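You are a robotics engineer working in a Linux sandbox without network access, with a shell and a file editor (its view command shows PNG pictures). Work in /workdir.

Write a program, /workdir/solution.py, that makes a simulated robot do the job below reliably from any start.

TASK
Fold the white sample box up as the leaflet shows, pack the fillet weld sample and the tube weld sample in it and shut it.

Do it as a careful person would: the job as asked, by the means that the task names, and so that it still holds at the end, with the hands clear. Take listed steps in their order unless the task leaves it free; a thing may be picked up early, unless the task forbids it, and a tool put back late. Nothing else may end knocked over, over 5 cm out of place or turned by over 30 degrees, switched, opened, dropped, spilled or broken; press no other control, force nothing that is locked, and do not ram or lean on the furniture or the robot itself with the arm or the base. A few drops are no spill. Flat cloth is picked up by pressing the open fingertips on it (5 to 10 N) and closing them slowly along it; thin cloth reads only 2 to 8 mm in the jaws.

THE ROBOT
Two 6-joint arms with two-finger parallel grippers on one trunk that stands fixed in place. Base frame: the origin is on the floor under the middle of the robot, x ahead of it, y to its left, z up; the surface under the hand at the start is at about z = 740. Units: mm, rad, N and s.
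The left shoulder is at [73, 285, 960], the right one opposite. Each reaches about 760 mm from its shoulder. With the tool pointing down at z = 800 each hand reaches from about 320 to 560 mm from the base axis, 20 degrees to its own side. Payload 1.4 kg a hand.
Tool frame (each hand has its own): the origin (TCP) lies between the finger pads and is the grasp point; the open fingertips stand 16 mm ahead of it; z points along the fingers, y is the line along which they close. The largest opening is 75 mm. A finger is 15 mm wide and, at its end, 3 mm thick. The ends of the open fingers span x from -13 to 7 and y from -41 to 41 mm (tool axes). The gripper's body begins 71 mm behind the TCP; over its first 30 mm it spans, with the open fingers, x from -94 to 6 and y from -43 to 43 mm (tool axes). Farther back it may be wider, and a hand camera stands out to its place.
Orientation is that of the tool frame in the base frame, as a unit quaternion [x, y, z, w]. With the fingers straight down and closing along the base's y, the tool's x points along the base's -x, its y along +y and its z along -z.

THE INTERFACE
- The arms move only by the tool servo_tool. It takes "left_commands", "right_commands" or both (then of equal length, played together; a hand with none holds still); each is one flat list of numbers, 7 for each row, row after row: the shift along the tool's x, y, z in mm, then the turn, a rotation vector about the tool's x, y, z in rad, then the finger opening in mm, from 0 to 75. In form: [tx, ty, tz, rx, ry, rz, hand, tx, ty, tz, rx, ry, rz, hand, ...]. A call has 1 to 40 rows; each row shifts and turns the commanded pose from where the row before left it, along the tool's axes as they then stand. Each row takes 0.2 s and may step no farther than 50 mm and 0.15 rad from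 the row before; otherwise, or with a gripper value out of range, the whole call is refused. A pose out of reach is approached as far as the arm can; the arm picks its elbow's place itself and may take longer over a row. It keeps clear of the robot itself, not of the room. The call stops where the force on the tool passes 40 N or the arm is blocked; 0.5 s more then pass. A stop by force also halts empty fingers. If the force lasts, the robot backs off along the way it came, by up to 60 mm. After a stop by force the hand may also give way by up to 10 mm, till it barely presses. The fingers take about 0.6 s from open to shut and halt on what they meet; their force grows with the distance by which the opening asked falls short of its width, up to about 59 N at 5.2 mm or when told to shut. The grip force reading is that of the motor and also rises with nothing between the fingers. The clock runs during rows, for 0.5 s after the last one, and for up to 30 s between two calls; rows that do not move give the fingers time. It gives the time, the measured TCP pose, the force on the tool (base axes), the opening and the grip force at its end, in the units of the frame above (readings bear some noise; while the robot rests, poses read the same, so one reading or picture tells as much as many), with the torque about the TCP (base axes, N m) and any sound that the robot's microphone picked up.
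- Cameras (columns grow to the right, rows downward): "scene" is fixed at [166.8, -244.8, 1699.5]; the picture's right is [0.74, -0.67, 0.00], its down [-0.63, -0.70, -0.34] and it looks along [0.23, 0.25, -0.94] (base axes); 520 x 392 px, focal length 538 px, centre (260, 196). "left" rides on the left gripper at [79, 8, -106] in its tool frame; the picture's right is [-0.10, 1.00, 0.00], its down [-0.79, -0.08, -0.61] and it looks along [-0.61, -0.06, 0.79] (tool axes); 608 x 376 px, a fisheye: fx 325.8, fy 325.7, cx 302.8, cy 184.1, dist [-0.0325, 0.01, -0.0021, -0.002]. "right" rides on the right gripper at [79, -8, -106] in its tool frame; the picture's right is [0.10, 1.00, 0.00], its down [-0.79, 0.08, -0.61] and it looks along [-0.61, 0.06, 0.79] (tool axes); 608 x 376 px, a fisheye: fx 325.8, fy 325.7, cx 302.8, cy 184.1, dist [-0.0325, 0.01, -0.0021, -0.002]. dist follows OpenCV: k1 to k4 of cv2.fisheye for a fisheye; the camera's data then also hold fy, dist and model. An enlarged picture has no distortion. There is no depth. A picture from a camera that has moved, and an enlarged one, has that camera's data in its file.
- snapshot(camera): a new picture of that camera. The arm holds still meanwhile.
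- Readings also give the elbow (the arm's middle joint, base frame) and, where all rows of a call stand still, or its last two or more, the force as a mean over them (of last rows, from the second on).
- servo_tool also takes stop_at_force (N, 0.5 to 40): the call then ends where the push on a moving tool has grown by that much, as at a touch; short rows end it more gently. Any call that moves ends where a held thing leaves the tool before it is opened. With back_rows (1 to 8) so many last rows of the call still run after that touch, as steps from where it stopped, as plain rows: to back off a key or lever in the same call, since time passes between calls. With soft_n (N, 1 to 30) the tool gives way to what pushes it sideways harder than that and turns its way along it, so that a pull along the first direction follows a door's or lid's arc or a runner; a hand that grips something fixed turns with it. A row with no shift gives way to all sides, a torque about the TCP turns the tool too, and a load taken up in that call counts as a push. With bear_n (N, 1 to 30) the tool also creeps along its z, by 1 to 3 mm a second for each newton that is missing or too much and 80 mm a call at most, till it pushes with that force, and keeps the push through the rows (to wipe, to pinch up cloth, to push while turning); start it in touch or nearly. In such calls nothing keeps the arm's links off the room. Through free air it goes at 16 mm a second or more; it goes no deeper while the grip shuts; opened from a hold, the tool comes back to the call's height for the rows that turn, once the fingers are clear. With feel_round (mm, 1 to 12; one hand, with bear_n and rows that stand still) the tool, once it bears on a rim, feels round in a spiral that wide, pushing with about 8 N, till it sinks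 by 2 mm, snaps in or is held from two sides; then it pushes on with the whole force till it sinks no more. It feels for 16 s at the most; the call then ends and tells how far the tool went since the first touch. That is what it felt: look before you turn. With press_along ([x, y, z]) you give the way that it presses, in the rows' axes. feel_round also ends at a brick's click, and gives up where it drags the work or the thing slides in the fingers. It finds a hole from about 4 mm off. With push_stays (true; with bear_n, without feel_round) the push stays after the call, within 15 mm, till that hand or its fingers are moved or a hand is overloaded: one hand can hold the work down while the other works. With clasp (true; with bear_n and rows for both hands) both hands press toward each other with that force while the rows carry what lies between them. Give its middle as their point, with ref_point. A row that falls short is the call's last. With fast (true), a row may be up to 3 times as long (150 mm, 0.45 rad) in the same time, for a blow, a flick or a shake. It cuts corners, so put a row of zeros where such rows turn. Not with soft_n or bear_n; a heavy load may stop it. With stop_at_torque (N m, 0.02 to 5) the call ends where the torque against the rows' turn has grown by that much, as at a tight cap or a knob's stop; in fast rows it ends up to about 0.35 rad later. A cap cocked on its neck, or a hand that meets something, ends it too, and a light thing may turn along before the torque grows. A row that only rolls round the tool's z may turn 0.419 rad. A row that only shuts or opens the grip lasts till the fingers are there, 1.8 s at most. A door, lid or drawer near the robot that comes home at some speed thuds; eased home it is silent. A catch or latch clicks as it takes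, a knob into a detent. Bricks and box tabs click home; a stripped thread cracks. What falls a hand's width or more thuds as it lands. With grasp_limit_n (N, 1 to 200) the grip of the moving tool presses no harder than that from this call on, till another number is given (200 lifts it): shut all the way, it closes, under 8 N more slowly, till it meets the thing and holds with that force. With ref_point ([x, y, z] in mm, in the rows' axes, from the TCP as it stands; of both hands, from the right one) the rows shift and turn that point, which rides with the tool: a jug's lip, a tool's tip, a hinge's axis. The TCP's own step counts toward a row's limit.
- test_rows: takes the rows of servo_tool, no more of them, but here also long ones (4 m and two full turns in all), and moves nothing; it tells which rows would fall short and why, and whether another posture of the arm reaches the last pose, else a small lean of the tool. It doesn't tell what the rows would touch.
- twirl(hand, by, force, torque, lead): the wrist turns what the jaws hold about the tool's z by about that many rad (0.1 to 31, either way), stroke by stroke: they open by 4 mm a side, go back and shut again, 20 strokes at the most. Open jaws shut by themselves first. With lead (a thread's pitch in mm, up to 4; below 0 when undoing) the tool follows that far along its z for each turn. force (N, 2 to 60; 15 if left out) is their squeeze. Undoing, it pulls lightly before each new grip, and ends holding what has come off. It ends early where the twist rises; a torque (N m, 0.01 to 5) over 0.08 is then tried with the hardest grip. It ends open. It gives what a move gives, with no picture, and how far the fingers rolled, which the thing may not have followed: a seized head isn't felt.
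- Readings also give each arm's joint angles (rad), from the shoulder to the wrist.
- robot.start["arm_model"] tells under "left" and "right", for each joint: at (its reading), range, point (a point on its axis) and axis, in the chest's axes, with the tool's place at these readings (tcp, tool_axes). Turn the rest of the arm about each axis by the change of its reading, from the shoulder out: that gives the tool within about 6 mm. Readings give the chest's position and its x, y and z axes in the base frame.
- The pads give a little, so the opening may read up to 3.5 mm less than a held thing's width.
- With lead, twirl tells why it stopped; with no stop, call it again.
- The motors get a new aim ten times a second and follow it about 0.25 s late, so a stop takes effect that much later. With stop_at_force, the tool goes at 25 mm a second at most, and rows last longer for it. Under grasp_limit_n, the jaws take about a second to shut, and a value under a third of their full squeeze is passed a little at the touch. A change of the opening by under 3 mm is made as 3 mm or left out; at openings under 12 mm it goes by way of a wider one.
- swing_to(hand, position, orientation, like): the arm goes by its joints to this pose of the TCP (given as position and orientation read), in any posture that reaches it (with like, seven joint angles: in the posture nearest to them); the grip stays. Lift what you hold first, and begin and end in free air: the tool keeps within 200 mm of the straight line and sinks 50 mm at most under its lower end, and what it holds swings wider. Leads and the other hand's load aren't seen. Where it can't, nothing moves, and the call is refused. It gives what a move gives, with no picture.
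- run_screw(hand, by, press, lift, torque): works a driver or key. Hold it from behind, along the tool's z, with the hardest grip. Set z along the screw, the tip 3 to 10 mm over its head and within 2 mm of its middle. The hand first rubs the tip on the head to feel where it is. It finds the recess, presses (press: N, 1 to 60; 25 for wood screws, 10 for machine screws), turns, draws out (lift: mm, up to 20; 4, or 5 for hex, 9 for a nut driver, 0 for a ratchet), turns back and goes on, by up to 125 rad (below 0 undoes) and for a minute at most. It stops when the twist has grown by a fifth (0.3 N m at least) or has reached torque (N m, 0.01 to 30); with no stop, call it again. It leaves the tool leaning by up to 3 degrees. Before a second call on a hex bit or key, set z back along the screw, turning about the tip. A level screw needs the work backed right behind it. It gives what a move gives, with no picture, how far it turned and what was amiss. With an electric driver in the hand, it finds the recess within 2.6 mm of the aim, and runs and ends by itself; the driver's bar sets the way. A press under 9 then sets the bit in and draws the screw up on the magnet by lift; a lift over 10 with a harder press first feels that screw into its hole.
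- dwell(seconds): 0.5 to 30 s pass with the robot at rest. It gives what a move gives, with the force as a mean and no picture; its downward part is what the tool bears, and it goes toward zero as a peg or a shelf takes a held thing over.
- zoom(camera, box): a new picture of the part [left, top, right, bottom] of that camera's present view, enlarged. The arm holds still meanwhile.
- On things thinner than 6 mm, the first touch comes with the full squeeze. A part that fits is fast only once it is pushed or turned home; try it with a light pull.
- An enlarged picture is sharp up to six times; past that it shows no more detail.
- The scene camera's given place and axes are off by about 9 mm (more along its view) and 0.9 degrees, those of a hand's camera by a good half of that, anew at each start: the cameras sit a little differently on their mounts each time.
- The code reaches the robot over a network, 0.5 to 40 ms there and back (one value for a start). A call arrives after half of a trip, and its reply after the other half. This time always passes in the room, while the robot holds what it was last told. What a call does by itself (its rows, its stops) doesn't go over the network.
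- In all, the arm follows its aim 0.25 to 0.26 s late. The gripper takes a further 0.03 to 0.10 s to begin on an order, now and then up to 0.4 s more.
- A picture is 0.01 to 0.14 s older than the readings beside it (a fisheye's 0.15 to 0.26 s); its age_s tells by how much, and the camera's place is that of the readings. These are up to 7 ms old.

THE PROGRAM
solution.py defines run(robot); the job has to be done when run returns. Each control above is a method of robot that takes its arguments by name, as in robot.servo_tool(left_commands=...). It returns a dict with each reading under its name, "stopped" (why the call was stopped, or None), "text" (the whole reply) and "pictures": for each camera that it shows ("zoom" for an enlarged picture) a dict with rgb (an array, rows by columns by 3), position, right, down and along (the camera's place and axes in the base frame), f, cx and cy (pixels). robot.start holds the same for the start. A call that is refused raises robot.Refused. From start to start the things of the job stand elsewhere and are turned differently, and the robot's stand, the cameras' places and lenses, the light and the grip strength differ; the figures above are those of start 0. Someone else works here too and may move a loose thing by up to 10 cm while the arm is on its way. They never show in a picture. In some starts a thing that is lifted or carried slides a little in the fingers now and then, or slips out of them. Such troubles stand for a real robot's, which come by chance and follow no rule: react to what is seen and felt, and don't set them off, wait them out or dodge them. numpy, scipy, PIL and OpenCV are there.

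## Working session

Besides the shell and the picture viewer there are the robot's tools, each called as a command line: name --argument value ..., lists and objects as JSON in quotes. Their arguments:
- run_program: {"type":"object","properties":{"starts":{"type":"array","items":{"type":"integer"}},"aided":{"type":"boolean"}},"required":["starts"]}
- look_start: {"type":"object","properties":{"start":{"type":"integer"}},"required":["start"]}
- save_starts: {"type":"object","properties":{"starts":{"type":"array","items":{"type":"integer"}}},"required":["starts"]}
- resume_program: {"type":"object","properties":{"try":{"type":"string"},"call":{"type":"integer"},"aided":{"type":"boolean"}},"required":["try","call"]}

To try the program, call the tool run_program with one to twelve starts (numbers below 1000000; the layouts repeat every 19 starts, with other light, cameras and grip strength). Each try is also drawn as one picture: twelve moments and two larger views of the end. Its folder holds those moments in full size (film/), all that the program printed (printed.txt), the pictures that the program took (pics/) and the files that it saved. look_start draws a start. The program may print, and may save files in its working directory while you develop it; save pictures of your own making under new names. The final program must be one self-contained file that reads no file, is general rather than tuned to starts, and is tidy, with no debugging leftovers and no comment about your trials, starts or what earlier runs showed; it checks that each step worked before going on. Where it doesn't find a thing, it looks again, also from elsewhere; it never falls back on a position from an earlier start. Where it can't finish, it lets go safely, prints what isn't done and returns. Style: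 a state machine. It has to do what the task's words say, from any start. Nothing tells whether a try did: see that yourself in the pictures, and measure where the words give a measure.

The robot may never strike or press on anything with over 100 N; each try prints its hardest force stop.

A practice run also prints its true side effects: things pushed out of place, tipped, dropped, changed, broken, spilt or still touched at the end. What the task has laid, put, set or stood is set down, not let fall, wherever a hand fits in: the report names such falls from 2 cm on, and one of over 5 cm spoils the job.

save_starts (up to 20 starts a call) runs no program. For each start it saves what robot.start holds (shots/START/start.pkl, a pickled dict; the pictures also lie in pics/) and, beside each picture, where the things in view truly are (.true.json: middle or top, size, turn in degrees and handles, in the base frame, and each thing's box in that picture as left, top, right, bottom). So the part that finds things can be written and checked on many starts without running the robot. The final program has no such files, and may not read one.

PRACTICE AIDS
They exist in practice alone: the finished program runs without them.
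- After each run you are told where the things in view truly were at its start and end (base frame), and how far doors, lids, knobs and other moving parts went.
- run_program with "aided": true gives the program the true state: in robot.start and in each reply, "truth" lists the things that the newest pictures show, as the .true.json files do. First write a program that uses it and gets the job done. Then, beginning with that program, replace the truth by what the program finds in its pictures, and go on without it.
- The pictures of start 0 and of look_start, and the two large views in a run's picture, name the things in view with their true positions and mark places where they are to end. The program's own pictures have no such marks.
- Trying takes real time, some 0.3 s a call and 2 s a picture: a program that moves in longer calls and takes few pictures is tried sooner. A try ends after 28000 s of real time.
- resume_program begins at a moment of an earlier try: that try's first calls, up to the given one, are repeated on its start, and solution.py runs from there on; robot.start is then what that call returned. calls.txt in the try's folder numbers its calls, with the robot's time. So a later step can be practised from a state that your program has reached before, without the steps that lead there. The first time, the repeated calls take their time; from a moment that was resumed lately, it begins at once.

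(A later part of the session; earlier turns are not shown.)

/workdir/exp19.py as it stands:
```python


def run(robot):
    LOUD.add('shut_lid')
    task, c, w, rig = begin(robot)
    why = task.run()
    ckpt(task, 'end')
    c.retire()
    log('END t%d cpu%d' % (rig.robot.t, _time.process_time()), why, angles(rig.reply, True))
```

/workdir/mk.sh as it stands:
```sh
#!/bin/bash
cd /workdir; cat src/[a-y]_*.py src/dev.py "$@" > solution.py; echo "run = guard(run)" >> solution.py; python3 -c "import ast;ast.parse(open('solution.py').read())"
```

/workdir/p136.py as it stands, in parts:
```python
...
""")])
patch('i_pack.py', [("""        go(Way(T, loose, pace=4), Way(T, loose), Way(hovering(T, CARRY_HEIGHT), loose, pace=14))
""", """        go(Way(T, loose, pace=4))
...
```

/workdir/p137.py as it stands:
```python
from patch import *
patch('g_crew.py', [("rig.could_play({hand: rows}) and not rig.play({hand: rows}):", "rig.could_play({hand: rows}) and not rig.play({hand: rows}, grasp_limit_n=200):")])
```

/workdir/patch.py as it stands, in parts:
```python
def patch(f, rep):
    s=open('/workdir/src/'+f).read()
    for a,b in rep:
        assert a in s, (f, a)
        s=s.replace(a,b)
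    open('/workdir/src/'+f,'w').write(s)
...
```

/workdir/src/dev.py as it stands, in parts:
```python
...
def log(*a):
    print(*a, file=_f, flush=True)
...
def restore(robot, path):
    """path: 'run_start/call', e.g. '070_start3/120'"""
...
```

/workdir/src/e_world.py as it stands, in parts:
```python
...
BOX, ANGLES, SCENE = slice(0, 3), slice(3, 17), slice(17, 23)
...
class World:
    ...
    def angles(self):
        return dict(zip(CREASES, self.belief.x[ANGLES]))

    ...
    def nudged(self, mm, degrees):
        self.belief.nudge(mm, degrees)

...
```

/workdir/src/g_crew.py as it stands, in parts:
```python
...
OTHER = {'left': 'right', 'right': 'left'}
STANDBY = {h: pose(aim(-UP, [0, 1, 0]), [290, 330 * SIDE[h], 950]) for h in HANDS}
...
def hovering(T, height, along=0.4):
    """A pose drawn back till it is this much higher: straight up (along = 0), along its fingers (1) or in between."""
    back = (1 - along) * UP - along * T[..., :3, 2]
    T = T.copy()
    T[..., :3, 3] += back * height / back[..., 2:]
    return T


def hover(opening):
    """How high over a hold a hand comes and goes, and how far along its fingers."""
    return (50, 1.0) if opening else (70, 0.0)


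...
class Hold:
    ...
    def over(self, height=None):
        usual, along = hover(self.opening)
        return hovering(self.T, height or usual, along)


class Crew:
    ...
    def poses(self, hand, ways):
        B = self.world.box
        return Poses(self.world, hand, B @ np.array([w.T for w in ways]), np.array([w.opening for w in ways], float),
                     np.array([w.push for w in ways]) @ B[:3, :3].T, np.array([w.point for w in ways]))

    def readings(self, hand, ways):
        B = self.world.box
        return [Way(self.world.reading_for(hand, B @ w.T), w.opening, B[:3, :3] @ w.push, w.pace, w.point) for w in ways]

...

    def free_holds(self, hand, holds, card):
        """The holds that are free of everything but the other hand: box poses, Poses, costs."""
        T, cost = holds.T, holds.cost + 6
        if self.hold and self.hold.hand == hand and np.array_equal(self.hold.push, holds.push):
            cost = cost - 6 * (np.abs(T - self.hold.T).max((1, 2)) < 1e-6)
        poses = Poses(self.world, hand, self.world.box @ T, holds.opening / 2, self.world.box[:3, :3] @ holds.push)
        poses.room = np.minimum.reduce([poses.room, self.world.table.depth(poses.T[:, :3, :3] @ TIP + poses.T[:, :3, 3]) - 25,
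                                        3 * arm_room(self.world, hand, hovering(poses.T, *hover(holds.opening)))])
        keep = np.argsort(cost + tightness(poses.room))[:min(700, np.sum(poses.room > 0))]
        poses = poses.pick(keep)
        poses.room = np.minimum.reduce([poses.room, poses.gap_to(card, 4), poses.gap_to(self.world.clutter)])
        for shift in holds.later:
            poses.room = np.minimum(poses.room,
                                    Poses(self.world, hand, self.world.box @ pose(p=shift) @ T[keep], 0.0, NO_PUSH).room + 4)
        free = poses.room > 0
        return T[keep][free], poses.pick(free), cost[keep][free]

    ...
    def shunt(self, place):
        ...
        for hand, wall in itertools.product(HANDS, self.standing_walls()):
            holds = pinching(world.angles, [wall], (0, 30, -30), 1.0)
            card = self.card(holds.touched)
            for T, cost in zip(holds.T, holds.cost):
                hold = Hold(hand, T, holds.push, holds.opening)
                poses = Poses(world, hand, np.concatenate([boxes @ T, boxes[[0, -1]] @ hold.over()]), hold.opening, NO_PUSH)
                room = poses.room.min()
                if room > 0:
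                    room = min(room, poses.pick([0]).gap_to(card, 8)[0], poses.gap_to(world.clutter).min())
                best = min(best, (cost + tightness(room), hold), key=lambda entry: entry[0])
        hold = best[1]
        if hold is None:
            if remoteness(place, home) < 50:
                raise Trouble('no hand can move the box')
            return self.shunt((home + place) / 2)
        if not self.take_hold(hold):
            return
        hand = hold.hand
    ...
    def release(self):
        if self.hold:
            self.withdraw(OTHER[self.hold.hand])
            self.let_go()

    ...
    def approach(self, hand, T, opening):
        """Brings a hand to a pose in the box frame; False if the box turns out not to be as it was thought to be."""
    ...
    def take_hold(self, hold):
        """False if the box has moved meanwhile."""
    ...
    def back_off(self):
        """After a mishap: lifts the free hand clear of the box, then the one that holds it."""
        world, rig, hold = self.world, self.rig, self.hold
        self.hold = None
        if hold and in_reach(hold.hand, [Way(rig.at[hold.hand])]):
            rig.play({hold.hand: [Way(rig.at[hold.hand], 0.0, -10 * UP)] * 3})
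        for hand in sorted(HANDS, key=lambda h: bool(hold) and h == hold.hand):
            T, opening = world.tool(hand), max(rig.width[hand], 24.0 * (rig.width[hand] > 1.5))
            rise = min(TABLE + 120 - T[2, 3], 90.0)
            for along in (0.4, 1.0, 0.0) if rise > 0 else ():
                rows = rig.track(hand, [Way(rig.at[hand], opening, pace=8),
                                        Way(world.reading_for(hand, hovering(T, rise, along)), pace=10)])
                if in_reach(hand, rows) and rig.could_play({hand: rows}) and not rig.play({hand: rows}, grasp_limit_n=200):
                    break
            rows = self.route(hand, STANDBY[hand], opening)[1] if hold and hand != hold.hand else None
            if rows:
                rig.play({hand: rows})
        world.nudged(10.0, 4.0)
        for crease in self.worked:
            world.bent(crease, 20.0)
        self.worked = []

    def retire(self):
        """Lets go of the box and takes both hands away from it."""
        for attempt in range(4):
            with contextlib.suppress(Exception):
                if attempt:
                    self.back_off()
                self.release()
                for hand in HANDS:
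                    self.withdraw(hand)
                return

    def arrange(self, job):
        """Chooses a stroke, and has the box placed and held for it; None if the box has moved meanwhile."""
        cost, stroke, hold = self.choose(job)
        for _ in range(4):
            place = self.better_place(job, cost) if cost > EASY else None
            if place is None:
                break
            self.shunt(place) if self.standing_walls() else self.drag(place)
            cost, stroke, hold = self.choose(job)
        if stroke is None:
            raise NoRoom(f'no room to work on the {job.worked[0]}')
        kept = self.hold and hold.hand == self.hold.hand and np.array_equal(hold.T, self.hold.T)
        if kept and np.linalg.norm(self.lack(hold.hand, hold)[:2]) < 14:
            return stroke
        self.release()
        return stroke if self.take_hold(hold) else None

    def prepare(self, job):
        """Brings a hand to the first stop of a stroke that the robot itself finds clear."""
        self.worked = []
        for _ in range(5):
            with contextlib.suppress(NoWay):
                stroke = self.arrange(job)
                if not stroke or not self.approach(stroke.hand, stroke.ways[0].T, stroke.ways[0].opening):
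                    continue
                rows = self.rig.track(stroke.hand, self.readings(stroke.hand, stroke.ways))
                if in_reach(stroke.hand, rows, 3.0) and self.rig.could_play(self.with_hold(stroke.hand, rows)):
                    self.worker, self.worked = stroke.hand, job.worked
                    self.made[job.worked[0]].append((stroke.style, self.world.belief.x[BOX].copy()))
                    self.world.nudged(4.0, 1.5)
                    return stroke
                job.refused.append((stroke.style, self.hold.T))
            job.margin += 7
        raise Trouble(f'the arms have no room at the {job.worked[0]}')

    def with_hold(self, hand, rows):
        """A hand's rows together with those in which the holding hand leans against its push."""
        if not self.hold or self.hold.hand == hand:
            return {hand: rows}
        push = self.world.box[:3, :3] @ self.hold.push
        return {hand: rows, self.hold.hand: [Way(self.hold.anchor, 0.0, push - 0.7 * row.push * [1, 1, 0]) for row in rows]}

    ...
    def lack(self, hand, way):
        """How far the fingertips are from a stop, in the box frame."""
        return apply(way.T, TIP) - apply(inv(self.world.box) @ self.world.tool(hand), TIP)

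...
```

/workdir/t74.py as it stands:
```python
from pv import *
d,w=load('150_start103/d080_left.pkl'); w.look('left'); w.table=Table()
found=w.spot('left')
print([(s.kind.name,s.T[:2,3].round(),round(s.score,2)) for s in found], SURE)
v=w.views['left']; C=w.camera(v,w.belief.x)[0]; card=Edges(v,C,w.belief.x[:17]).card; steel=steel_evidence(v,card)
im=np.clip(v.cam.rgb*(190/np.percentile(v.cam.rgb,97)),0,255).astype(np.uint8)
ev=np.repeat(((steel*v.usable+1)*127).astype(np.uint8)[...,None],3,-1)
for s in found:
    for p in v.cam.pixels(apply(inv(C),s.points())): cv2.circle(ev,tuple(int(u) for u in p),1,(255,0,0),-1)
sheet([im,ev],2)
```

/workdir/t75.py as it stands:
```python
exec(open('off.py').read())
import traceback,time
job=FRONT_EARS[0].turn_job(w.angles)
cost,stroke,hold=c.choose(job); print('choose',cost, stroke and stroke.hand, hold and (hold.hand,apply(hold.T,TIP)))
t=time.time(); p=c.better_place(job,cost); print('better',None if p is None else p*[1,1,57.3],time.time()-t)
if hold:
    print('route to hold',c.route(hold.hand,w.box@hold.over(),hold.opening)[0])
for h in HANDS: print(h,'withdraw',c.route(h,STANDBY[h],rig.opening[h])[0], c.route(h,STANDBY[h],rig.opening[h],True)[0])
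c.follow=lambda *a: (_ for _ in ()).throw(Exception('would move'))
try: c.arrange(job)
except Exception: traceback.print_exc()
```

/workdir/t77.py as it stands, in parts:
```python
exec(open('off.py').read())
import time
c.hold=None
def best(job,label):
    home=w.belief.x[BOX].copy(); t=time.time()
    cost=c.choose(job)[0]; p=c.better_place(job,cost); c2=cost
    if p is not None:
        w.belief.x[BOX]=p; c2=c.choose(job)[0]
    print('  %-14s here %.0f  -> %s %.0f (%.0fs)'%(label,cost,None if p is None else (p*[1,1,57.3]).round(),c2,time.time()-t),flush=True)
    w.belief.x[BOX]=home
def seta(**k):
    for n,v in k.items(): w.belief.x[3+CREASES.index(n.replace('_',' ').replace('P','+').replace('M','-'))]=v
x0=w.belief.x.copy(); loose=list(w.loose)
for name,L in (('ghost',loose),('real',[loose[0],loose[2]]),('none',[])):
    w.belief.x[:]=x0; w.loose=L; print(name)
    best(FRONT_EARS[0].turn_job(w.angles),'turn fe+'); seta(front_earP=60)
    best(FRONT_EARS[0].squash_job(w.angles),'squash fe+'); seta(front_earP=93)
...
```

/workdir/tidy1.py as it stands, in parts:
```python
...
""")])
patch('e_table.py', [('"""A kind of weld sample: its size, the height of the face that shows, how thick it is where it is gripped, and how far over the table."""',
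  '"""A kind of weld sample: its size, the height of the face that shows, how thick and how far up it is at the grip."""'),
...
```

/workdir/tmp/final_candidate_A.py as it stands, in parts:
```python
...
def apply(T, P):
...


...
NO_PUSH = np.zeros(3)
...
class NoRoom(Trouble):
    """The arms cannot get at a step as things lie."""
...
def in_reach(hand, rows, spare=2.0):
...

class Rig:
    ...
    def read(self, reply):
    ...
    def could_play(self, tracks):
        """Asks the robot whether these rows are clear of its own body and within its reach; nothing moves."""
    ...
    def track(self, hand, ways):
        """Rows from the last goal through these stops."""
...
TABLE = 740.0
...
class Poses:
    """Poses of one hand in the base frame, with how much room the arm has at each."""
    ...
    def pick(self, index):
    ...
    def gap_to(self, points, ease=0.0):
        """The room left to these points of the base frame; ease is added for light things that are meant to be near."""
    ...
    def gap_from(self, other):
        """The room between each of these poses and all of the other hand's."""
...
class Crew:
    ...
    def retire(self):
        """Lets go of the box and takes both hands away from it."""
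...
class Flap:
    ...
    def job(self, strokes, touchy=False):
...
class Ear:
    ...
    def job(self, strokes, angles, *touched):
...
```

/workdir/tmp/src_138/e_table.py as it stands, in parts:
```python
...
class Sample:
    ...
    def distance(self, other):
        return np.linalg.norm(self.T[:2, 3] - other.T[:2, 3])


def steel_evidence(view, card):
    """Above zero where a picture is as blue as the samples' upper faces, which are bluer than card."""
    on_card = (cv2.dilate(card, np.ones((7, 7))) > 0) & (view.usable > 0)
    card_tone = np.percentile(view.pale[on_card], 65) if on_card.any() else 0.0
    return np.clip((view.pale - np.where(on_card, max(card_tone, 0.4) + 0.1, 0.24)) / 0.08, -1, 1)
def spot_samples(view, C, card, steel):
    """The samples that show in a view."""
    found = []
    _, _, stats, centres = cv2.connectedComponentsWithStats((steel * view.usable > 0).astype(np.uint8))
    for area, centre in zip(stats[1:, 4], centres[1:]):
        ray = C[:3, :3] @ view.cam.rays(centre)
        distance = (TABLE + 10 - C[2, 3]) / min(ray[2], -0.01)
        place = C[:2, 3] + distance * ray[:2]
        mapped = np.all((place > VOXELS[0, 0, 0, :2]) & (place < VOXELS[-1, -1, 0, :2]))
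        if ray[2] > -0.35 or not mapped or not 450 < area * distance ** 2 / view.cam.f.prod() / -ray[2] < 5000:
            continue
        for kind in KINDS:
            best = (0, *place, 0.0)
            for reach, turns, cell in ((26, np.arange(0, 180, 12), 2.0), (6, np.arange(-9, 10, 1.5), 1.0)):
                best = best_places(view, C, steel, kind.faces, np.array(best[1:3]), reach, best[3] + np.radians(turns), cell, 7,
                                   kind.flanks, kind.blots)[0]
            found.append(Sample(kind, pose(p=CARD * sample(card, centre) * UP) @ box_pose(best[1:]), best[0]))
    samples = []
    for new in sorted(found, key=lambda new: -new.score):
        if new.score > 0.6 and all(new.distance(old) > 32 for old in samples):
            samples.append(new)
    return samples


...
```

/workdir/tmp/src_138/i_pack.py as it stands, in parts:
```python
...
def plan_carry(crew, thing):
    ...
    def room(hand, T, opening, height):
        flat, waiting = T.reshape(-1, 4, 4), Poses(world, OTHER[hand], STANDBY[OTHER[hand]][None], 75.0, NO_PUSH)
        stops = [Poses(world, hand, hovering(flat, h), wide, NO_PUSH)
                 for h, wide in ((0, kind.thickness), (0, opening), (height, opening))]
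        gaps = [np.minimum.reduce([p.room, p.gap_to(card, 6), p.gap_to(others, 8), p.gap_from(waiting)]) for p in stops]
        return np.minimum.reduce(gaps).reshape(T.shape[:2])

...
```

```bash
cd /workdir && cp -r src tmp/src_A && cat > p_room.py <<'E'
from patch import *
patch('e_table.py',[('''    samples = []
    for new in sorted(found, key=lambda new: -new.score):
        if new.score > 0.6 and all(new.distance(old) > 32 for old in samples):
''','''    samples = []
    for new in sorted(found, key=lambda new: -new.score):
        if new.score > 0.6 and all(min(new.distance(old), new.distance_seen(old, C[:3, 3])) > 32 for old in samples):
'''),('''        return np.linalg.norm(self.T[:2, 3] - other.T[:2, 3])
''','''        return np.linalg.norm(self.T[:2, 3] - other.T[:2, 3])

    def distance_seen(self, other, eye):
        """How far apart the lines of sight through two samples' faces meet the table."""
        rays = [apply(thing.T, thing.kind.faces[0].mean(0)) - eye for thing in (self, other)]
        return (eye[2] - TABLE) * np.linalg.norm(rays[0] / rays[0][2] - rays[1] / rays[1][2])
''')])
patch('g_crew.py',[('''    def free_holds(self, hand, holds, card):
        """The holds that are free of everything but the other hand: box poses, Poses, costs."""
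''','''    def waiting(self, hand):
        return Poses(self.world, hand, STANDBY[hand][None], 75.0, NO_PUSH)

    def free_holds(self, hand, holds, card):
        """The holds that can be taken while the other hand waits: box poses, Poses, costs."""
'''),('''        poses.room = np.minimum.reduce([poses.room, poses.gap_to(card, 4), poses.gap_to(self.world.clutter)])
''','''        over = Poses(self.world, hand, hovering(poses.T, *hover(holds.opening)), holds.opening, NO_PUSH)
        poses.room = np.minimum.reduce([poses.room, poses.gap_to(card, 4), poses.gap_to(self.world.clutter),
                                        3 * over.gap_from(self.waiting(OTHER[hand])) + 12])
'''),('''                    room = min(room, poses.pick([0]).gap_to(card, 8)[0], poses.gap_to(world.clutter).min())
''','''                    room = min(room, poses.pick([0]).gap_to(card, 8)[0], poses.gap_to(world.clutter).min(),
                               poses.gap_from(self.waiting(OTHER[hand])).min() + 4)
'''),('''        """Chooses a stroke, and has the box placed and held for it; None if the box has moved meanwhile."""
''','''        """Chooses a stroke and a hold, and has the box placed for them."""
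'''),('''            raise NoRoom(f'no room to work on the {job.worked[0]}')
        kept = self.hold and hold.hand == self.hold.hand and np.array_equal(hold.T, self.hold.T)
        if kept and np.linalg.norm(self.lack(hold.hand, hold)[:2]) < 14:
            return stroke
        self.release()
        return stroke if self.take_hold(hold) else None
''','''            raise NoRoom(f'no room to work on the {job.worked[0]}')
        return stroke, hold

    def change_hold(self, hold):
        """Takes a hold, unless the hand has it already; False if the box has moved meanwhile."""
        kept = self.hold and hold.hand == self.hold.hand and np.array_equal(hold.T, self.hold.T)
        if kept and np.linalg.norm(self.lack(hold.hand, hold)[:2]) < 14:
            return True
        self.release()
        return self.take_hold(hold)
'''),('''        self.worked = []
        for _ in range(5):
            with contextlib.suppress(NoWay):
                stroke = self.arrange(job)
                if not stroke or not self.approach(stroke.hand, stroke.ways[0].T, stroke.ways[0].opening):
                    continue
                rows = self.rig.track(stroke.hand, self.readings(stroke.hand, stroke.ways))
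                if in_reach(stroke.hand, rows, 3.0) and self.rig.could_play(self.with_hold(stroke.hand, rows)):
                    self.worker, self.worked = stroke.hand, job.worked
                    self.made[job.worked[0]].append((stroke.style, self.world.belief.x[BOX].copy()))
                    self.world.nudged(4.0, 1.5)
                    return stroke
                job.refused.append((stroke.style, self.hold.T))
            job.margin += 7
''','''        self.worked = []
        for _ in range(5):
            stroke, hold = self.arrange(job)
            try:
                if not self.change_hold(hold) or not self.approach(stroke.hand, stroke.ways[0].T, stroke.ways[0].opening):
                    continue
                rows = self.rig.track(stroke.hand, self.readings(stroke.hand, stroke.ways))
                if in_reach(stroke.hand, rows, 3.0) and self.rig.could_play(self.with_hold(stroke.hand, rows)):
                    self.worker, self.worked = stroke.hand, job.worked
                    self.note(job, stroke)
                    self.world.nudged(4.0, 1.5)
                    return stroke
            except NoWay:
                self.note(job, stroke)
            job.refused.append((stroke.style, hold.T))
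            job.margin += 7
'''),('''    def prepare(self, job):
''','''    def note(self, job, stroke):
        self.made[job.worked[0]].append((stroke.style, self.world.belief.x[BOX].copy()))

    def prepare(self, job):
''')])
patch('i_pack.py',[("flat, waiting = T.reshape(-1, 4, 4), Poses(world, OTHER[hand], STANDBY[OTHER[hand]][None], 75.0, NO_PUSH)","flat, waiting = T.reshape(-1, 4, 4), crew.waiting(OTHER[hand])")])
E
python3 p_room.py; grep -n 'arrange\|NoWay' src/*.py; python3 t74.py 2>&1 | tail -2; cat viz.py | head -20
```

```text
src/b_rig.py:24:class NoWay(Trouble):
src/g_crew.py:405:            raise NoWay(f'no free way for the {hand} hand')
src/g_crew.py:544:    def arrange(self, job):
src/g_crew.py:572:            stroke, hold = self.arrange(job)
src/g_crew.py:582:            except NoWay:
[('fillet weld sample', array([ 322., -120.]), 0.91)] 0.76
import sys,pickle,glob,re
src=''.join(open(f).read() for f in sorted(glob.glob('/workdir/src/[a-y]_*.py')))
exec(compile(src,'lib','exec'))
np.set_printoptions(precision=1,suppress=True,linewidth=200)
TN={'side+':'right side','side-':'left side','back ear+':'right back ear','back ear-':'left back ear','front ear+':'right front ear','front ear-':'left front ear','front':'front wall','top':'wall top','inner':'inner wall','back':'back wall','lid':'lid','wing+':'right lid wing','wing-':'left lid wing','flap':'lid flap'}
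def tstate(th):
    b=th['white sample box']
    return pose(rot([0,0,math.radians(b['yaw'])]),[*b['centre'][:2],740]),{k:th[v]['now'] for k,v in TN.items() if v in th}
def draw(cam,CB,ang,img=None,col=(0,255,0),s=1):
    """CB: box -> camera"""
    if img is None: img=cv2.resize(cam.rgb,None,fx=s,fy=s,interpolation=cv2.INTER_CUBIC)
    for n,T in panel_poses(ang).items():
        o=np.array(PANELS[n][3]);M=CB@T
        z=1.5*np.sign(inv(M)[2,3])
        pts=np.concatenate([np.linspace(o[i],o[(i+1)%len(o)],12) for i in range(len(o))])
        P=apply(M,np.c_[pts,np.full(len(pts),z)])
        uv=(cam.pixels(P)+.5)*s-.5
        if (P[:,2]>-20).all(): cv2.polylines(img,[np.round(uv*16).astype(np.int32)],True,col,1,cv2.LINE_AA,4)
    return img
def sheet(ims,cols,out='/workdir/tmp/a.png',scale=1,labels=None):
```

```bash
cd /workdir && python3 t75.py 150_start103/236 2>&1 | grep -v '^  \|Trace' | tail -7; python3 t77.py 150_start103/213 2>&1 | tail -21 | head -14
```

```text
walls (array([[ 0. , -0.2, -1. , -0. ],
tools {'left': array([290.5, 330. , 950.1]), 'right': array([ 289.7, -332.6,  951.1])}
choose 33.09924763552946 left ('right', array([  30., -170.,    4.]))
better None 2.655154228210449
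route to hold 0.0
left withdraw 0.0 0.0
right withdraw 0.0 0.0
ghost
  turn fe+       here inf  -> [425. 245. -30.] 34 (3s)
  squash fe+     here 15  -> None 15 (4s)
  turn fe-       here 17  -> None 17 (7s)
  squash fe-     here 10  -> None 10 (1s)
  lift front     here 7  -> None 7 (1s)
  roll           here inf  -> [400. 140. -30.] 21 (7s)
real
  turn fe+       here inf  -> [375. 140. -15.] 12 (3s)
  squash fe+     here 15  -> None 15 (6s)
  turn fe-       here 17  -> None 17 (9s)
  squash fe-     here 10  -> None 10 (1s)
  lift front     here 7  -> None 7 (1s)
  roll           here inf  -> [400. 105. -30.] 20 (7s)
```

```bash
cd /workdir && cat > exp40.py <<'E'


def run(robot):
    task, c, w, rig = restore(robot, '150_start103/236')
    rig.read(robot.start); task.tries.clear()
    why = task.run()
    c.retire()
    log('END t%d cpu%d' % (rig.robot.t, _time.process_time()), why, angles(rig.reply, True))
E
./mk.sh exp40.py; tail -3 runs/150_start103/calls.txt
```

```text
234 402.9 s snapshot
235 403.3 s test_rows
236 405.8 s servo_tool
```

resume_program --try "runs/150_start103" --call 236 --aided true

```text
start 103: the program ran to its end; ended at 1199 s after 439 calls; force stops 0; side effects: none; picture: runs/151_start103/film.png
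truly, at the start (base frame, mm): white sample box middle [445.0, 154.0, 741.0], turned -10.0 degrees; fillet weld sample middle [326.0, -121.0, 749.0], turned 7.0 degrees; white sample box inside top [446.0, 156.0, 743.0], turned -10.0 degrees; tube weld sample middle [582.0, -92.0, 751.0], turned -48.0 degrees; white sample box inner wall middle [415.0, -18.0, 741.0], turned to -0.0 degrees (shut 90.0, open 0.0); large ball finial middle [446.0, 620.0, 766.0], turned -90.0 degrees; white sample box wall top middle [421.0, 13.0, 741.0], turned to -0.0 degrees (shut 90.0, open 0.0); white sample box left front ear middle [323.0, 66.0, 741.0], turned to -0.0 degrees (shut 90.0, open 0.0); white sample box left lid wing middle [390.0, 387.0, 741.0], turned to 0.0 degrees (shut 90.0, open 0.0); white sample box front wall middle [427.0, 45.0, 741.0], turned to -0.0 degrees (shut 90.0, open 0.0); large ball finial middle [446.0, 690.0, 766.0], turned -90.0 degrees; white sample box lid flap middle [500.0, 467.0, 741.0], turned to 0.0 degrees (shut 90.0, open 0.0); small ball finial middle [516.0, 620.0, 760.0], turned -90.0 degrees; small ball finial middle [516.0, 690.0, 760.0], turned -90.0 degrees; white sample box lid middle [483.0, 367.0, 741.0], turned to 0.0 degrees (shut 90.0, open 0.0); white sample box right front ear middle [531.0, 30.0, 741.0], turned to -0.0 degrees (shut 90.0, open 0.0)
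truly, at the end (base frame, mm): white sample box wall top middle [441.0, -250.0, 800.0], turned to 88.7 degrees (shut 90.0, open 0.0); white sample box front wall middle [441.0, -254.0, 771.0], turned to 89.5 degrees (shut 90.0, open 0.0); white sample box lid flap middle [441.0, -242.0, 775.0], turned to 87.7 degrees (shut 90.0, open 0.0); white sample box inner wall middle [441.0, -246.0, 771.0], turned to 90.6 degrees (shut 90.0, open 0.0); white sample box left lid wing middle [368.0, -169.0, 777.0], turned to 90.3 degrees (shut 90.0, open 0.0); white sample box left side middle [363.0, -173.0, 771.0], turned to 89.3 degrees (shut 90.0, open 0.0); white sample box lid middle [440.0, -165.0, 800.0], turned to 92.1 degrees (shut 90.0, open 0.0); white sample box left back ear middle [391.0, -94.0, 771.0], turned to 89.9 degrees (shut 90.0, open 0.0); white sample box right side middle [517.0, -170.0, 771.0], turned to 90.0 degrees (shut 90.0, open 0.0); white sample box back wall middle [439.0, -89.0, 771.0], turned to 87.8 degrees (shut 90.0, open 0.0); large ball finial middle [446.0, 620.0, 766.0], turned -90.0 degrees; small ball finial middle [516.0, 620.0, 760.0], turned -90.0 degrees; large ball finial middle [446.0, 690.0, 766.0], turned -90.0 degrees
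truly, parts that move: white sample box inner wall turns from 90 (shut) to 0 (open) degrees: -0 at the start, -0 to 112.7 on the way, 90.6 at the end; white sample box wall top turns from 90 (shut) to 0 (open) degrees: -0 at the start, -0.3 to 98.1 on the way, 88.7 at the end; white sample box left front ear turns from 90 (shut) to 0 (open) degrees: -0 at the start, -77 to 172 on the way, 89.6 at the end; white sample box left lid wing turns from 90 (shut) to 0 (open) degrees: 0 at the start, 0 to 172 on the way, 90.3 at the end; white sample box front wall turns from 90 (shut) to 0 (open) degrees: -0 at the start, -1.1 to 90.6 on the way, 89.5 at the end; white sample box lid flap turns from 90 (shut) to 0 (open) degrees: 0 at the start, 0 to 144.4 on the way, 87.7 at the end; white sample box lid turns from 90 (shut) to 0 (open) degrees: 0 at the start, -0.6 to 92.1 on the way, 92.1 at the end; white sample box right front ear turns from 90 (shut) to 0 (open) degrees: -0 at the start, -73 to 172 on the way, 89.6 at the end
```

```bash
cd /workdir && ./mk.sh exp19.py
```

```text
(no output)
```

run_program --starts '[103,112,113,114,115,116,117,118,119,120,121,122]' --aided true

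```text
start 103: the program ran to its end; ended at 1309 s after 723 calls; force stops 0; side effects: none; picture: runs/152_start103/film.png
truly, at the start (base frame, mm): white sample box middle [445.0, 154.0, 741.0], turned -10.0 degrees; fillet weld sample middle [326.0, -121.0, 749.0], turned 7.0 degrees; white sample box inside top [446.0, 156.0, 743.0], turned -10.0 degrees; tube weld sample middle [582.0, -92.0, 751.0], turned -48.0 degrees; white sample box inner wall middle [415.0, -18.0, 741.0], turned to -0.0 degrees (shut 90.0, open 0.0); large ball finial middle [446.0, 620.0, 766.0], turned -90.0 degrees; white sample box wall top middle [421.0, 13.0, 741.0], turned to -0.0 degrees (shut 90.0, open 0.0); white sample box left front ear middle [323.0, 66.0, 741.0], turned to -0.0 degrees (shut 90.0, open 0.0); white sample box left lid wing middle [390.0, 387.0, 741.0], turned to 0.0 degrees (shut 90.0, open 0.0); white sample box front wall middle [427.0, 45.0, 741.0], turned to -0.0 degrees (shut 90.0, open 0.0); large ball finial middle [446.0, 690.0, 766.0], turned -90.0 degrees; white sample box lid flap middle [500.0, 467.0, 741.0], turned to 0.0 degrees (shut 90.0, open 0.0); small ball finial middle [516.0, 620.0, 760.0], turned -90.0 degrees; small ball finial middle [516.0, 690.0, 760.0], turned -90.0 degrees; white sample box lid middle [483.0, 367.0, 741.0], turned to 0.0 degrees (shut 90.0, open 0.0); white sample box right front ear middle [531.0, 30.0, 741.0], turned to -0.0 degrees (shut 90.0, open 0.0)
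truly, at the end (base frame, mm): white sample box wall top middle [446.0, -253.0, 800.0], turned to 90.3 degrees (shut 90.0, open 0.0); white sample box front wall middle [447.0, -257.0, 771.0], turned to 89.5 degrees (shut 90.0, open 0.0); white sample box lid flap middle [446.0, -245.0, 773.0], turned to 87.1 degrees (shut 90.0, open 0.0); white sample box inner wall middle [446.0, -250.0, 771.0], turned to 89.0 degrees (shut 90.0, open 0.0); white sample box left lid wing middle [372.0, -173.0, 776.0], turned to 89.2 degrees (shut 90.0, open 0.0); white sample box left side middle [368.0, -177.0, 771.0], turned to 89.4 degrees (shut 90.0, open 0.0); white sample box lid middle [444.0, -168.0, 799.0], turned to 92.8 degrees (shut 90.0, open 0.0); white sample box left back ear middle [395.0, -98.0, 771.0], turned to 89.5 degrees (shut 90.0, open 0.0); white sample box right side middle [520.0, -173.0, 771.0], turned to 91.3 degrees (shut 90.0, open 0.0); white sample box back wall middle [443.0, -92.0, 771.0], turned to 87.9 degrees (shut 90.0, open 0.0); large ball finial middle [446.0, 620.0, 766.0], turned -90.0 degrees; small ball finial middle [516.0, 620.0, 760.0], turned -90.0 degrees; large ball finial middle [446.0, 690.0, 766.0], turned -90.0 degrees
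truly, parts that move: white sample box inner wall turns from 90 (shut) to 0 (open) degrees: -0 at the start, -0 to 114.4 on the way, 89 at the end; white sample box wall top turns from 90 (shut) to 0 (open) degrees: -0 at the start, -0.2 to 98.1 on the way, 90.3 at the end; white sample box left front ear turns from 90 (shut) to 0 (open) degrees: -0 at the start, -77.1 to 172 on the way, 89.6 at the end; white sample box left lid wing turns from 90 (shut) to 0 (open) degrees: 0 at the start, 0 to 172 on the way, 89.2 at the end; white sample box front wall turns from 90 (shut) to 0 (open) degrees: -0 at the start, -19 to 90.5 on the way, 89.5 at the end; white sample box lid flap turns from 90 (shut) to 0 (open) degrees: 0 at the start, -0.1 to 139 on the way, 87.1 at the end; white sample box lid turns from 90 (shut) to 0 (open) degrees: 0 at the start, -1.3 to 92.8 on the way, 92.8 at the end; white sample box right front ear turns from 90 (shut) to 0 (open) degrees: -0 at the start, -70.6 to 172 on the way, 89.6 at the end

start 112: the program ran to its end; ended at 1634 s after 932 calls; force stops 1, the hardest at 40 N; side effects: none; picture: runs/152_start112/film.png
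truly, at the start (base frame, mm): white sample box middle [407.0, 29.0, 741.0], turned -34.0 degrees; fillet weld sample middle [578.0, -155.0, 749.0], turned 5.0 degrees; white sample box inside top [408.0, 31.0, 743.0], turned -34.0 degrees; tube weld sample middle [533.0, -257.0, 751.0], turned -30.0 degrees; white sample box inner wall middle [309.0, -116.0, 741.0], turned to -0.0 degrees (shut 90.0, open 0.0); white sample box wall top middle [327.0, -89.0, 741.0], turned to -0.0 degrees (shut 90.0, open 0.0); white sample box right front ear middle [434.0, -119.0, 741.0], turned to -0.0 degrees (shut 90.0, open 0.0); large ball finial middle [446.0, 520.0, 766.0], turned -90.0 degrees; white sample box front wall middle [345.0, -63.0, 741.0], turned to -0.0 degrees (shut 90.0, open 0.0); large ball finial middle [446.0, 590.0, 766.0], turned -90.0 degrees; white sample box left front ear middle [259.0, -1.0, 741.0], turned to -0.0 degrees (shut 90.0, open 0.0); white sample box left lid wing middle [451.0, 264.0, 741.0], turned to 0.0 degrees (shut 90.0, open 0.0); small ball finial middle [516.0, 520.0, 760.0], turned -90.0 degrees; white sample box right side middle [495.0, -30.0, 741.0], turned to -0.0 degrees (shut 90.0, open 0.0); white sample box left back ear middle [379.0, 178.0, 741.0], turned to 0.0 degrees (shut 90.0, open 0.0); small ball finial middle [516.0, 590.0, 760.0], turned -90.0 degrees
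truly, at the end (base frame, mm): white sample box middle [372.0, 7.0, 741.0], turned 18.0 degrees; fillet weld sample middle [377.0, -47.0, 752.0], turned 18.0 degrees; white sample box inside top [372.0, 9.0, 743.0], turned 18.0 degrees; tube weld sample middle [376.0, -32.0, 758.0], turned 17.0 degrees; white sample box lid flap middle [318.0, 175.0, 905.0], turned to 76.4 degrees (shut 90.0, open 0.0); white sample box lid middle [321.0, 167.0, 820.0], turned to 61.3 degrees (shut 90.0, open 0.0); white sample box right lid wing middle [395.0, 170.0, 831.0], turned to 91.3 degrees (shut 90.0, open 0.0); white sample box left lid wing middle [258.0, 126.0, 831.0], turned to 89.9 degrees (shut 90.0, open 0.0); white sample box back wall middle [338.0, 112.0, 745.0], turned to 6.9 degrees (shut 90.0, open 0.0); large ball finial middle [446.0, 520.0, 766.0], turned -90.0 degrees; white sample box right back ear middle [396.0, 90.0, 771.0], turned to 103.4 degrees (shut 90.0, open 0.0); white sample box left back ear middle [304.0, 60.0, 771.0], turned to 103.5 degrees (shut 90.0, open 0.0); white sample box wall top middle [396.0, -68.0, 800.0], turned to 86.1 degrees (shut 90.0, open 0.0); white sample box front wall middle [397.0, -71.0, 771.0], turned to 89.5 degrees (shut 90.0, open 0.0); white sample box inner wall middle [395.0, -64.0, 771.0], turned to 93.2 degrees (shut 90.0, open 0.0); small ball finial middle [516.0, 520.0, 760.0], turned -90.0 degrees
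truly, parts that move: white sample box inner wall turns from 90 (shut) to 0 (open) degrees: -0 at the start, -0 to 113.6 on the way, 93.2 at the end; white sample box wall top turns from 90 (shut) to 0 (open) degrees: -0 at the start, -0.3 to 98.1 on the way, 86.1 at the end; white sample box right front ear turns from 90 (shut) to 0 (open) degrees: -0 at the start, -76 to 172 on the way, 90.1 at the end; white sample box front wall turns from 90 (shut) to 0 (open) degrees: -0 at the start, -0.2 to 90.5 on the way, 89.5 at the end; white sample box left front ear turns from 90 (shut) to 0 (open) degrees: -0 at the start, -40.9 to 172 on the way, 89.6 at the end; white sample box left lid wing turns from 90 (shut) to 0 (open) degrees: 0 at the start, 0 to 172 on the way, 89.9 at the end; white sample box right side turns from 90 (shut) to 0 (open) degrees: -0 at the start, -0 to 160.5 on the way, 89.1 at the end; white sample box left back ear turns from 90 (shut) to 0 (open) degrees: 0 at the start, -32.3 to 172 on the way, 103.5 at the end

start 113: the program ran to its end; ended at 1132 s after 660 calls; force stops 0; side effects: none; picture: runs/152_start113/film.png
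truly, at the start (base frame, mm): white sample box middle [331.0, 35.0, 741.0], turned 31.0 degrees; fillet weld sample middle [466.0, -269.0, 749.0], turned -62.0 degrees; white sample box inside top [330.0, 37.0, 743.0], turned 31.0 degrees; tube weld sample middle [259.0, -338.0, 751.0], turned -129.0 degrees; white sample box back wall middle [275.0, 130.0, 741.0], turned to -0.0 degrees (shut 90.0, open 0.0); white sample box left side middle [240.0, -19.0, 741.0], turned to -0.0 degrees (shut 90.0, open 0.0); white sample box left back ear middle [186.0, 74.0, 741.0], turned to 0.0 degrees (shut 90.0, open 0.0); white sample box left front ear middle [295.0, -111.0, 741.0], turned to -0.0 degrees (shut 90.0, open 0.0); white sample box inner wall middle [421.0, -115.0, 741.0], turned to -0.0 degrees (shut 90.0, open 0.0); white sample box wall top middle [404.0, -88.0, 741.0], turned to -0.0 degrees (shut 90.0, open 0.0); white sample box right side middle [422.0, 89.0, 741.0], turned to -0.0 degrees (shut 90.0, open 0.0); white sample box right back ear middle [367.0, 182.0, 741.0], turned to 0.0 degrees (shut 90.0, open 0.0); white sample box front wall middle [388.0, -60.0, 741.0], turned to -0.0 degrees (shut 90.0, open 0.0); white sample box lid middle [221.0, 221.0, 741.0], turned to 0.0 degrees (shut 90.0, open 0.0); white sample box left lid wing middle [138.0, 176.0, 741.0], turned to 0.0 degrees (shut 90.0, open 0.0); white sample box right front ear middle [477.0, -4.0, 741.0], turned to -0.0 degrees (shut 90.0, open 0.0)
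truly, at the end (base frame, mm): white sample box wall top middle [408.0, -256.0, 799.0], turned to 91.0 degrees (shut 90.0, open 0.0); white sample box front wall middle [408.0, -259.0, 771.0], turned to 89.5 degrees (shut 90.0, open 0.0); white sample box inner wall middle [408.0, -252.0, 771.0], turned to 88.3 degrees (shut 90.0, open 0.0); white sample box lid flap middle [407.0, -247.0, 769.0], turned to 85.5 degrees (shut 90.0, open 0.0); white sample box left side middle [329.0, -179.0, 771.0], turned to 89.7 degrees (shut 90.0, open 0.0); white sample box left lid wing middle [333.0, -174.0, 774.0], turned to 89.1 degrees (shut 90.0, open 0.0); white sample box lid middle [406.0, -170.0, 796.0], turned to 94.3 degrees (shut 90.0, open 0.0); large ball finial middle [346.0, 520.0, 766.0], turned -90.0 degrees; small ball finial middle [416.0, 520.0, 760.0], turned -90.0 degrees; white sample box right side middle [482.0, -175.0, 771.0], turned to 91.1 degrees (shut 90.0, open 0.0); white sample box back wall middle [404.0, -95.0, 771.0], turned to 87.9 degrees (shut 90.0, open 0.0); small ball finial middle [416.0, 590.0, 760.0], turned -90.0 degrees; small ball finial middle [481.0, 555.0, 760.0], turned -90.0 degrees
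truly, parts that move: white sample box back wall turns from 90 (shut) to 0 (open) degrees: -0 at the start, -0.6 to 90.5 on the way, 87.9 at the end; white sample box left side turns from 90 (shut) to 0 (open) degrees: -0 at the start, -0 to 150.4 on the way, 89.7 at the end; white sample box left back ear turns from 90 (shut) to 0 (open) degrees: 0 at the start, -42.3 to 172 on the way, 89.5 at the end; white sample box left front ear turns from 90 (shut) to 0 (open) degrees: -0 at the start, -35.4 to 172 on the way, 89.6 at the end; white sample box inner wall turns from 90 (shut) to 0 (open) degrees: -0 at the start, -0 to 113.8 on the way, 88.3 at the end; white sample box wall top turns from 90 (shut) to 0 (open) degrees: -0 at the start, -0.3 to 97.5 on the way, 91 at the end; white sample box right side turns from 90 (shut) to 0 (open) degrees: -0 at the start, -0 to 160.5 on the way, 91.1 at the end; white sample box right back ear turns from 90 (shut) to 0 (open) degrees: 0 at the start, -76 to 172 on the way, 89.5 at the end

start 114: the program ran to its end; ended at 1433 s after 760 calls; force stops 1, the hardest at 40 N; side effects: none; picture: runs/152_start114/film.png
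truly, at the start (base frame, mm): white sample box middle [299.0, 5.0, 741.0], turned 30.0 degrees; fillet weld sample middle [330.0, -248.0, 749.0], turned 37.0 degrees; white sample box inside top [298.0, 6.0, 743.0], turned 30.0 degrees; tube weld sample middle [493.0, -227.0, 751.0], turned -8.0 degrees; white sample box back wall middle [244.0, 101.0, 741.0], turned to -0.0 degrees (shut 90.0, open 0.0); white sample box left back ear middle [154.0, 46.0, 741.0], turned to 0.0 degrees (shut 90.0, open 0.0); white sample box right back ear middle [337.0, 150.0, 741.0], turned to 0.0 degrees (shut 90.0, open 0.0); white sample box left side middle [207.0, -48.0, 741.0], turned to -0.0 degrees (shut 90.0, open 0.0); white sample box right side middle [390.0, 57.0, 741.0], turned to -0.0 degrees (shut 90.0, open 0.0); white sample box lid middle [191.0, 192.0, 741.0], turned to -0.0 degrees (shut 90.0, open 0.0); white sample box front wall middle [354.0, -91.0, 741.0], turned to -0.0 degrees (shut 90.0, open 0.0); white sample box left front ear middle [261.0, -141.0, 741.0], turned to -0.0 degrees (shut 90.0, open 0.0); white sample box left lid wing middle [108.0, 148.0, 741.0], turned to 0.0 degrees (shut 90.0, open 0.0); white sample box right lid wing middle [272.0, 242.0, 741.0], turned to 0.0 degrees (shut 90.0, open 0.0); white sample box right front ear middle [444.0, -36.0, 741.0], turned to -0.0 degrees (shut 90.0, open 0.0); white sample box wall top middle [370.0, -120.0, 741.0], turned to -0.0 degrees (shut 90.0, open 0.0)
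truly, at the end (base frame, mm): white sample box wall top middle [381.0, -157.0, 800.0], turned to 89.4 degrees (shut 90.0, open 0.0); white sample box front wall middle [381.0, -161.0, 771.0], turned to 89.5 degrees (shut 90.0, open 0.0); white sample box inner wall middle [381.0, -154.0, 771.0], turned to 89.9 degrees (shut 90.0, open 0.0); white sample box lid flap middle [381.0, -149.0, 771.0], turned to 86.1 degrees (shut 90.0, open 0.0); large ball finial middle [346.0, 570.0, 766.0], turned -90.0 degrees; white sample box left side middle [307.0, -76.0, 771.0], turned to 89.6 degrees (shut 90.0, open 0.0); white sample box left lid wing middle [312.0, -72.0, 775.0], turned to 92.4 degrees (shut 90.0, open 0.0); white sample box lid middle [384.0, -72.0, 797.0], turned to 93.7 degrees (shut 90.0, open 0.0); small ball finial middle [416.0, 570.0, 760.0], turned -90.0 degrees; white sample box right side middle [459.0, -81.0, 771.0], turned to 91.3 degrees (shut 90.0, open 0.0); large ball finial middle [346.0, 640.0, 766.0], turned -90.0 degrees; small ball finial middle [416.0, 640.0, 760.0], turned -90.0 degrees; small ball finial middle [481.0, 605.0, 760.0], turned -90.0 degrees; white sample box back wall middle [386.0, 4.0, 771.0], turned to 88.0 degrees (shut 90.0, open 0.0)
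truly, parts that move: white sample box back wall turns from 90 (shut) to 0 (open) degrees: -0 at the start, -0.6 to 90.5 on the way, 88 at the end; white sample box left back ear turns from 90 (shut) to 0 (open) degrees: 0 at the start, -42.6 to 172 on the way, 89.9 at the end; white sample box right back ear turns from 90 (shut) to 0 (open) degrees: 0 at the start, -76.7 to 172 on the way, 90.2 at the end; white sample box left side turns from 90 (shut) to 0 (open) degrees: -0 at the start, -0 to 150.4 on the way, 89.6 at the end; white sample box right side turns from 90 (shut) to 0 (open) degrees: -0 at the start, -0 to 160.7 on the way, 91.3 at the end; white sample box lid turns from 90 (shut) to 0 (open) degrees: -0 at the start, -0.3 to 93.7 on the way, 93.7 at the end; white sample box front wall turns from 90 (shut) to 0 (open) degrees: -0 at the start, -1.6 to 90.5 on the way, 89.5 at the end; white sample box left front ear turns from 90 (shut) to 0 (open) degrees: -0 at the start, -34.3 to 172 on the way, 89.6 at the end

start 115: the program ran to its end; ended at 1234 s after 705 calls; force stops 1, the hardest at 40 N; side effects: none; picture: runs/152_start115/film.png
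truly, at the start (base frame, mm): white sample box middle [375.0, 14.0, 741.0], turned 35.0 degrees; fillet weld sample middle [452.0, -250.0, 749.0], turned 143.0 degrees; white sample box inside top [374.0, 16.0, 743.0], turned 35.0 degrees; tube weld sample middle [317.0, -239.0, 751.0], turned -115.0 degrees; white sample box left back ear middle [227.0, 41.0, 741.0], turned to 0.0 degrees (shut 90.0, open 0.0); white sample box back wall middle [311.0, 105.0, 741.0], turned to -0.0 degrees (shut 90.0, open 0.0); white sample box left side middle [289.0, -47.0, 741.0], turned to -0.0 degrees (shut 90.0, open 0.0); white sample box left lid wing middle [171.0, 139.0, 741.0], turned to 0.0 degrees (shut 90.0, open 0.0); white sample box lid middle [249.0, 191.0, 741.0], turned to 0.0 degrees (shut 90.0, open 0.0); white sample box left front ear middle [351.0, -134.0, 741.0], turned to -0.0 degrees (shut 90.0, open 0.0); white sample box right back ear middle [398.0, 163.0, 741.0], turned to 0.0 degrees (shut 90.0, open 0.0); white sample box right side middle [461.0, 76.0, 741.0], turned to -0.0 degrees (shut 90.0, open 0.0); white sample box front wall middle [439.0, -76.0, 741.0], turned to -0.0 degrees (shut 90.0, open 0.0); white sample box right lid wing middle [324.0, 248.0, 741.0], turned to 0.0 degrees (shut 90.0, open 0.0); white sample box wall top middle [458.0, -102.0, 741.0], turned to -0.0 degrees (shut 90.0, open 0.0); white sample box inner wall middle [476.0, -128.0, 741.0], turned to -0.0 degrees (shut 90.0, open 0.0)
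truly, at the end (base frame, mm): white sample box middle [398.0, -179.0, 741.0], turned 0.0 degrees; white sample box wall top middle [398.0, -258.0, 799.0], turned to 90.6 degrees (shut 90.0, open 0.0); white sample box lid flap middle [398.0, -249.0, 776.0], turned to 88.0 degrees (shut 90.0, open 0.0); white sample box front wall middle [398.0, -261.0, 771.0], turned to 89.5 degrees (shut 90.0, open 0.0); white sample box inner wall middle [398.0, -254.0, 771.0], turned to 88.7 degrees (shut 90.0, open 0.0); white sample box left lid wing middle [326.0, -176.0, 778.0], turned to 89.6 degrees (shut 90.0, open 0.0); white sample box left side middle [321.0, -179.0, 771.0], turned to 90.2 degrees (shut 90.0, open 0.0); white sample box lid middle [398.0, -172.0, 800.0], turned to 91.7 degrees (shut 90.0, open 0.0); white sample box right side middle [474.0, -179.0, 771.0], turned to 91.3 degrees (shut 90.0, open 0.0); white sample box left back ear middle [350.0, -101.0, 770.0], turned to 89.5 degrees (shut 90.0, open 0.0); white sample box back wall middle [397.0, -96.0, 771.0], turned to 87.8 degrees (shut 90.0, open 0.0); small ball finial middle [416.0, 570.0, 760.0], turned -90.0 degrees; small ball finial middle [481.0, 605.0, 760.0], turned -90.0 degrees
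truly, parts that move: white sample box left back ear turns from 90 (shut) to 0 (open) degrees: 0 at the start, -49.6 to 172 on the way, 89.5 at the end; white sample box back wall turns from 90 (shut) to 0 (open) degrees: -0 at the start, -0.5 to 90.5 on the way, 87.8 at the end; white sample box left side turns from 90 (shut) to 0 (open) degrees: -0 at the start, -0 to 152.3 on the way, 90.2 at the end; white sample box left lid wing turns from 90 (shut) to 0 (open) degrees: 0 at the start, 0 to 172 on the way, 89.6 at the end; white sample box lid turns from 90 (shut) to 0 (open) degrees: 0 at the start, -0.1 to 91.7 on the way, 91.7 at the end; white sample box left front ear turns from 90 (shut) to 0 (open) degrees: -0 at the start, -40.5 to 172 on the way, 89.6 at the end; white sample box right back ear turns from 90 (shut) to 0 (open) degrees: 0 at the start, -76.6 to 172 on the way, 89.9 at the end; white sample box right side turns from 90 (shut) to 0 (open) degrees: -0 at the start, -0 to 160.7 on the way, 91.3 at the end

start 116: the program ran to its end; ended at 1189 s after 645 calls; force stops 0; side effects: none; picture: runs/152_start116/film.png
truly, at the start (base frame, mm): white sample box middle [417.0, 39.0, 741.0], turned 0.0 degrees; fillet weld sample middle [645.0, -259.0, 749.0], turned -50.0 degrees; white sample box inside top [417.0, 41.0, 743.0], turned 0.0 degrees; tube weld sample middle [253.0, -176.0, 751.0], turned 91.0 degrees; large ball finial middle [396.0, 520.0, 766.0], turned -90.0 degrees; white sample box lid flap middle [418.0, 356.0, 741.0], turned to 0.0 degrees (shut 90.0, open 0.0); white sample box inner wall middle [416.0, -136.0, 741.0], turned to -0.0 degrees (shut 90.0, open 0.0); white sample box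 left lid wing middle [323.0, 259.0, 741.0], turned to 0.0 degrees (shut 90.0, open 0.0); large ball finial middle [396.0, 590.0, 766.0], turned -90.0 degrees; small ball finial middle [466.0, 520.0, 760.0], turned -90.0 degrees; white sample box wall top middle [416.0, -104.0, 741.0], turned to -0.0 degrees (shut 90.0, open 0.0); white sample box left front ear middle [311.0, -68.0, 741.0], turned to -0.0 degrees (shut 90.0, open 0.0); white sample box lid middle [418.0, 256.0, 741.0], turned to 0.0 degrees (shut 90.0, open 0.0); white sample box front wall middle [416.0, -71.0, 741.0], turned to -0.0 degrees (shut 90.0, open 0.0); small ball finial middle [466.0, 590.0, 760.0], turned -90.0 degrees; small ball finial middle [531.0, 555.0, 760.0], turned -90.0 degrees
truly, at the end (base frame, mm): white sample box wall top middle [399.0, -214.0, 800.0], turned to 84.0 degrees (shut 90.0, open 0.0); white sample box front wall middle [399.0, -218.0, 771.0], turned to 89.6 degrees (shut 90.0, open 0.0); white sample box inner wall middle [399.0, -210.0, 772.0], turned to 95.3 degrees (shut 90.0, open 0.0); white sample box left side middle [321.0, -137.0, 771.0], turned to 90.8 degrees (shut 90.0, open 0.0); white sample box left lid wing middle [325.0, -132.0, 774.0], turned to 89.8 degrees (shut 90.0, open 0.0); white sample box lid middle [397.0, -129.0, 796.0], turned to 94.5 degrees (shut 90.0, open 0.0); large ball finial middle [396.0, 520.0, 766.0], turned -90.0 degrees; small ball finial middle [466.0, 520.0, 760.0], turned -90.0 degrees; white sample box right side middle [474.0, -135.0, 771.0], turned to 90.4 degrees (shut 90.0, open 0.0); large ball finial middle [396.0, 590.0, 766.0], turned -90.0 degrees; white sample box back wall middle [396.0, -53.0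, 771.0], turned to 88.0 degrees (shut 90.0, open 0.0); small ball finial middle [466.0, 590.0, 760.0], turned -90.0 degrees; small ball finial middle [531.0, 555.0, 760.0], turned -90.0 degrees
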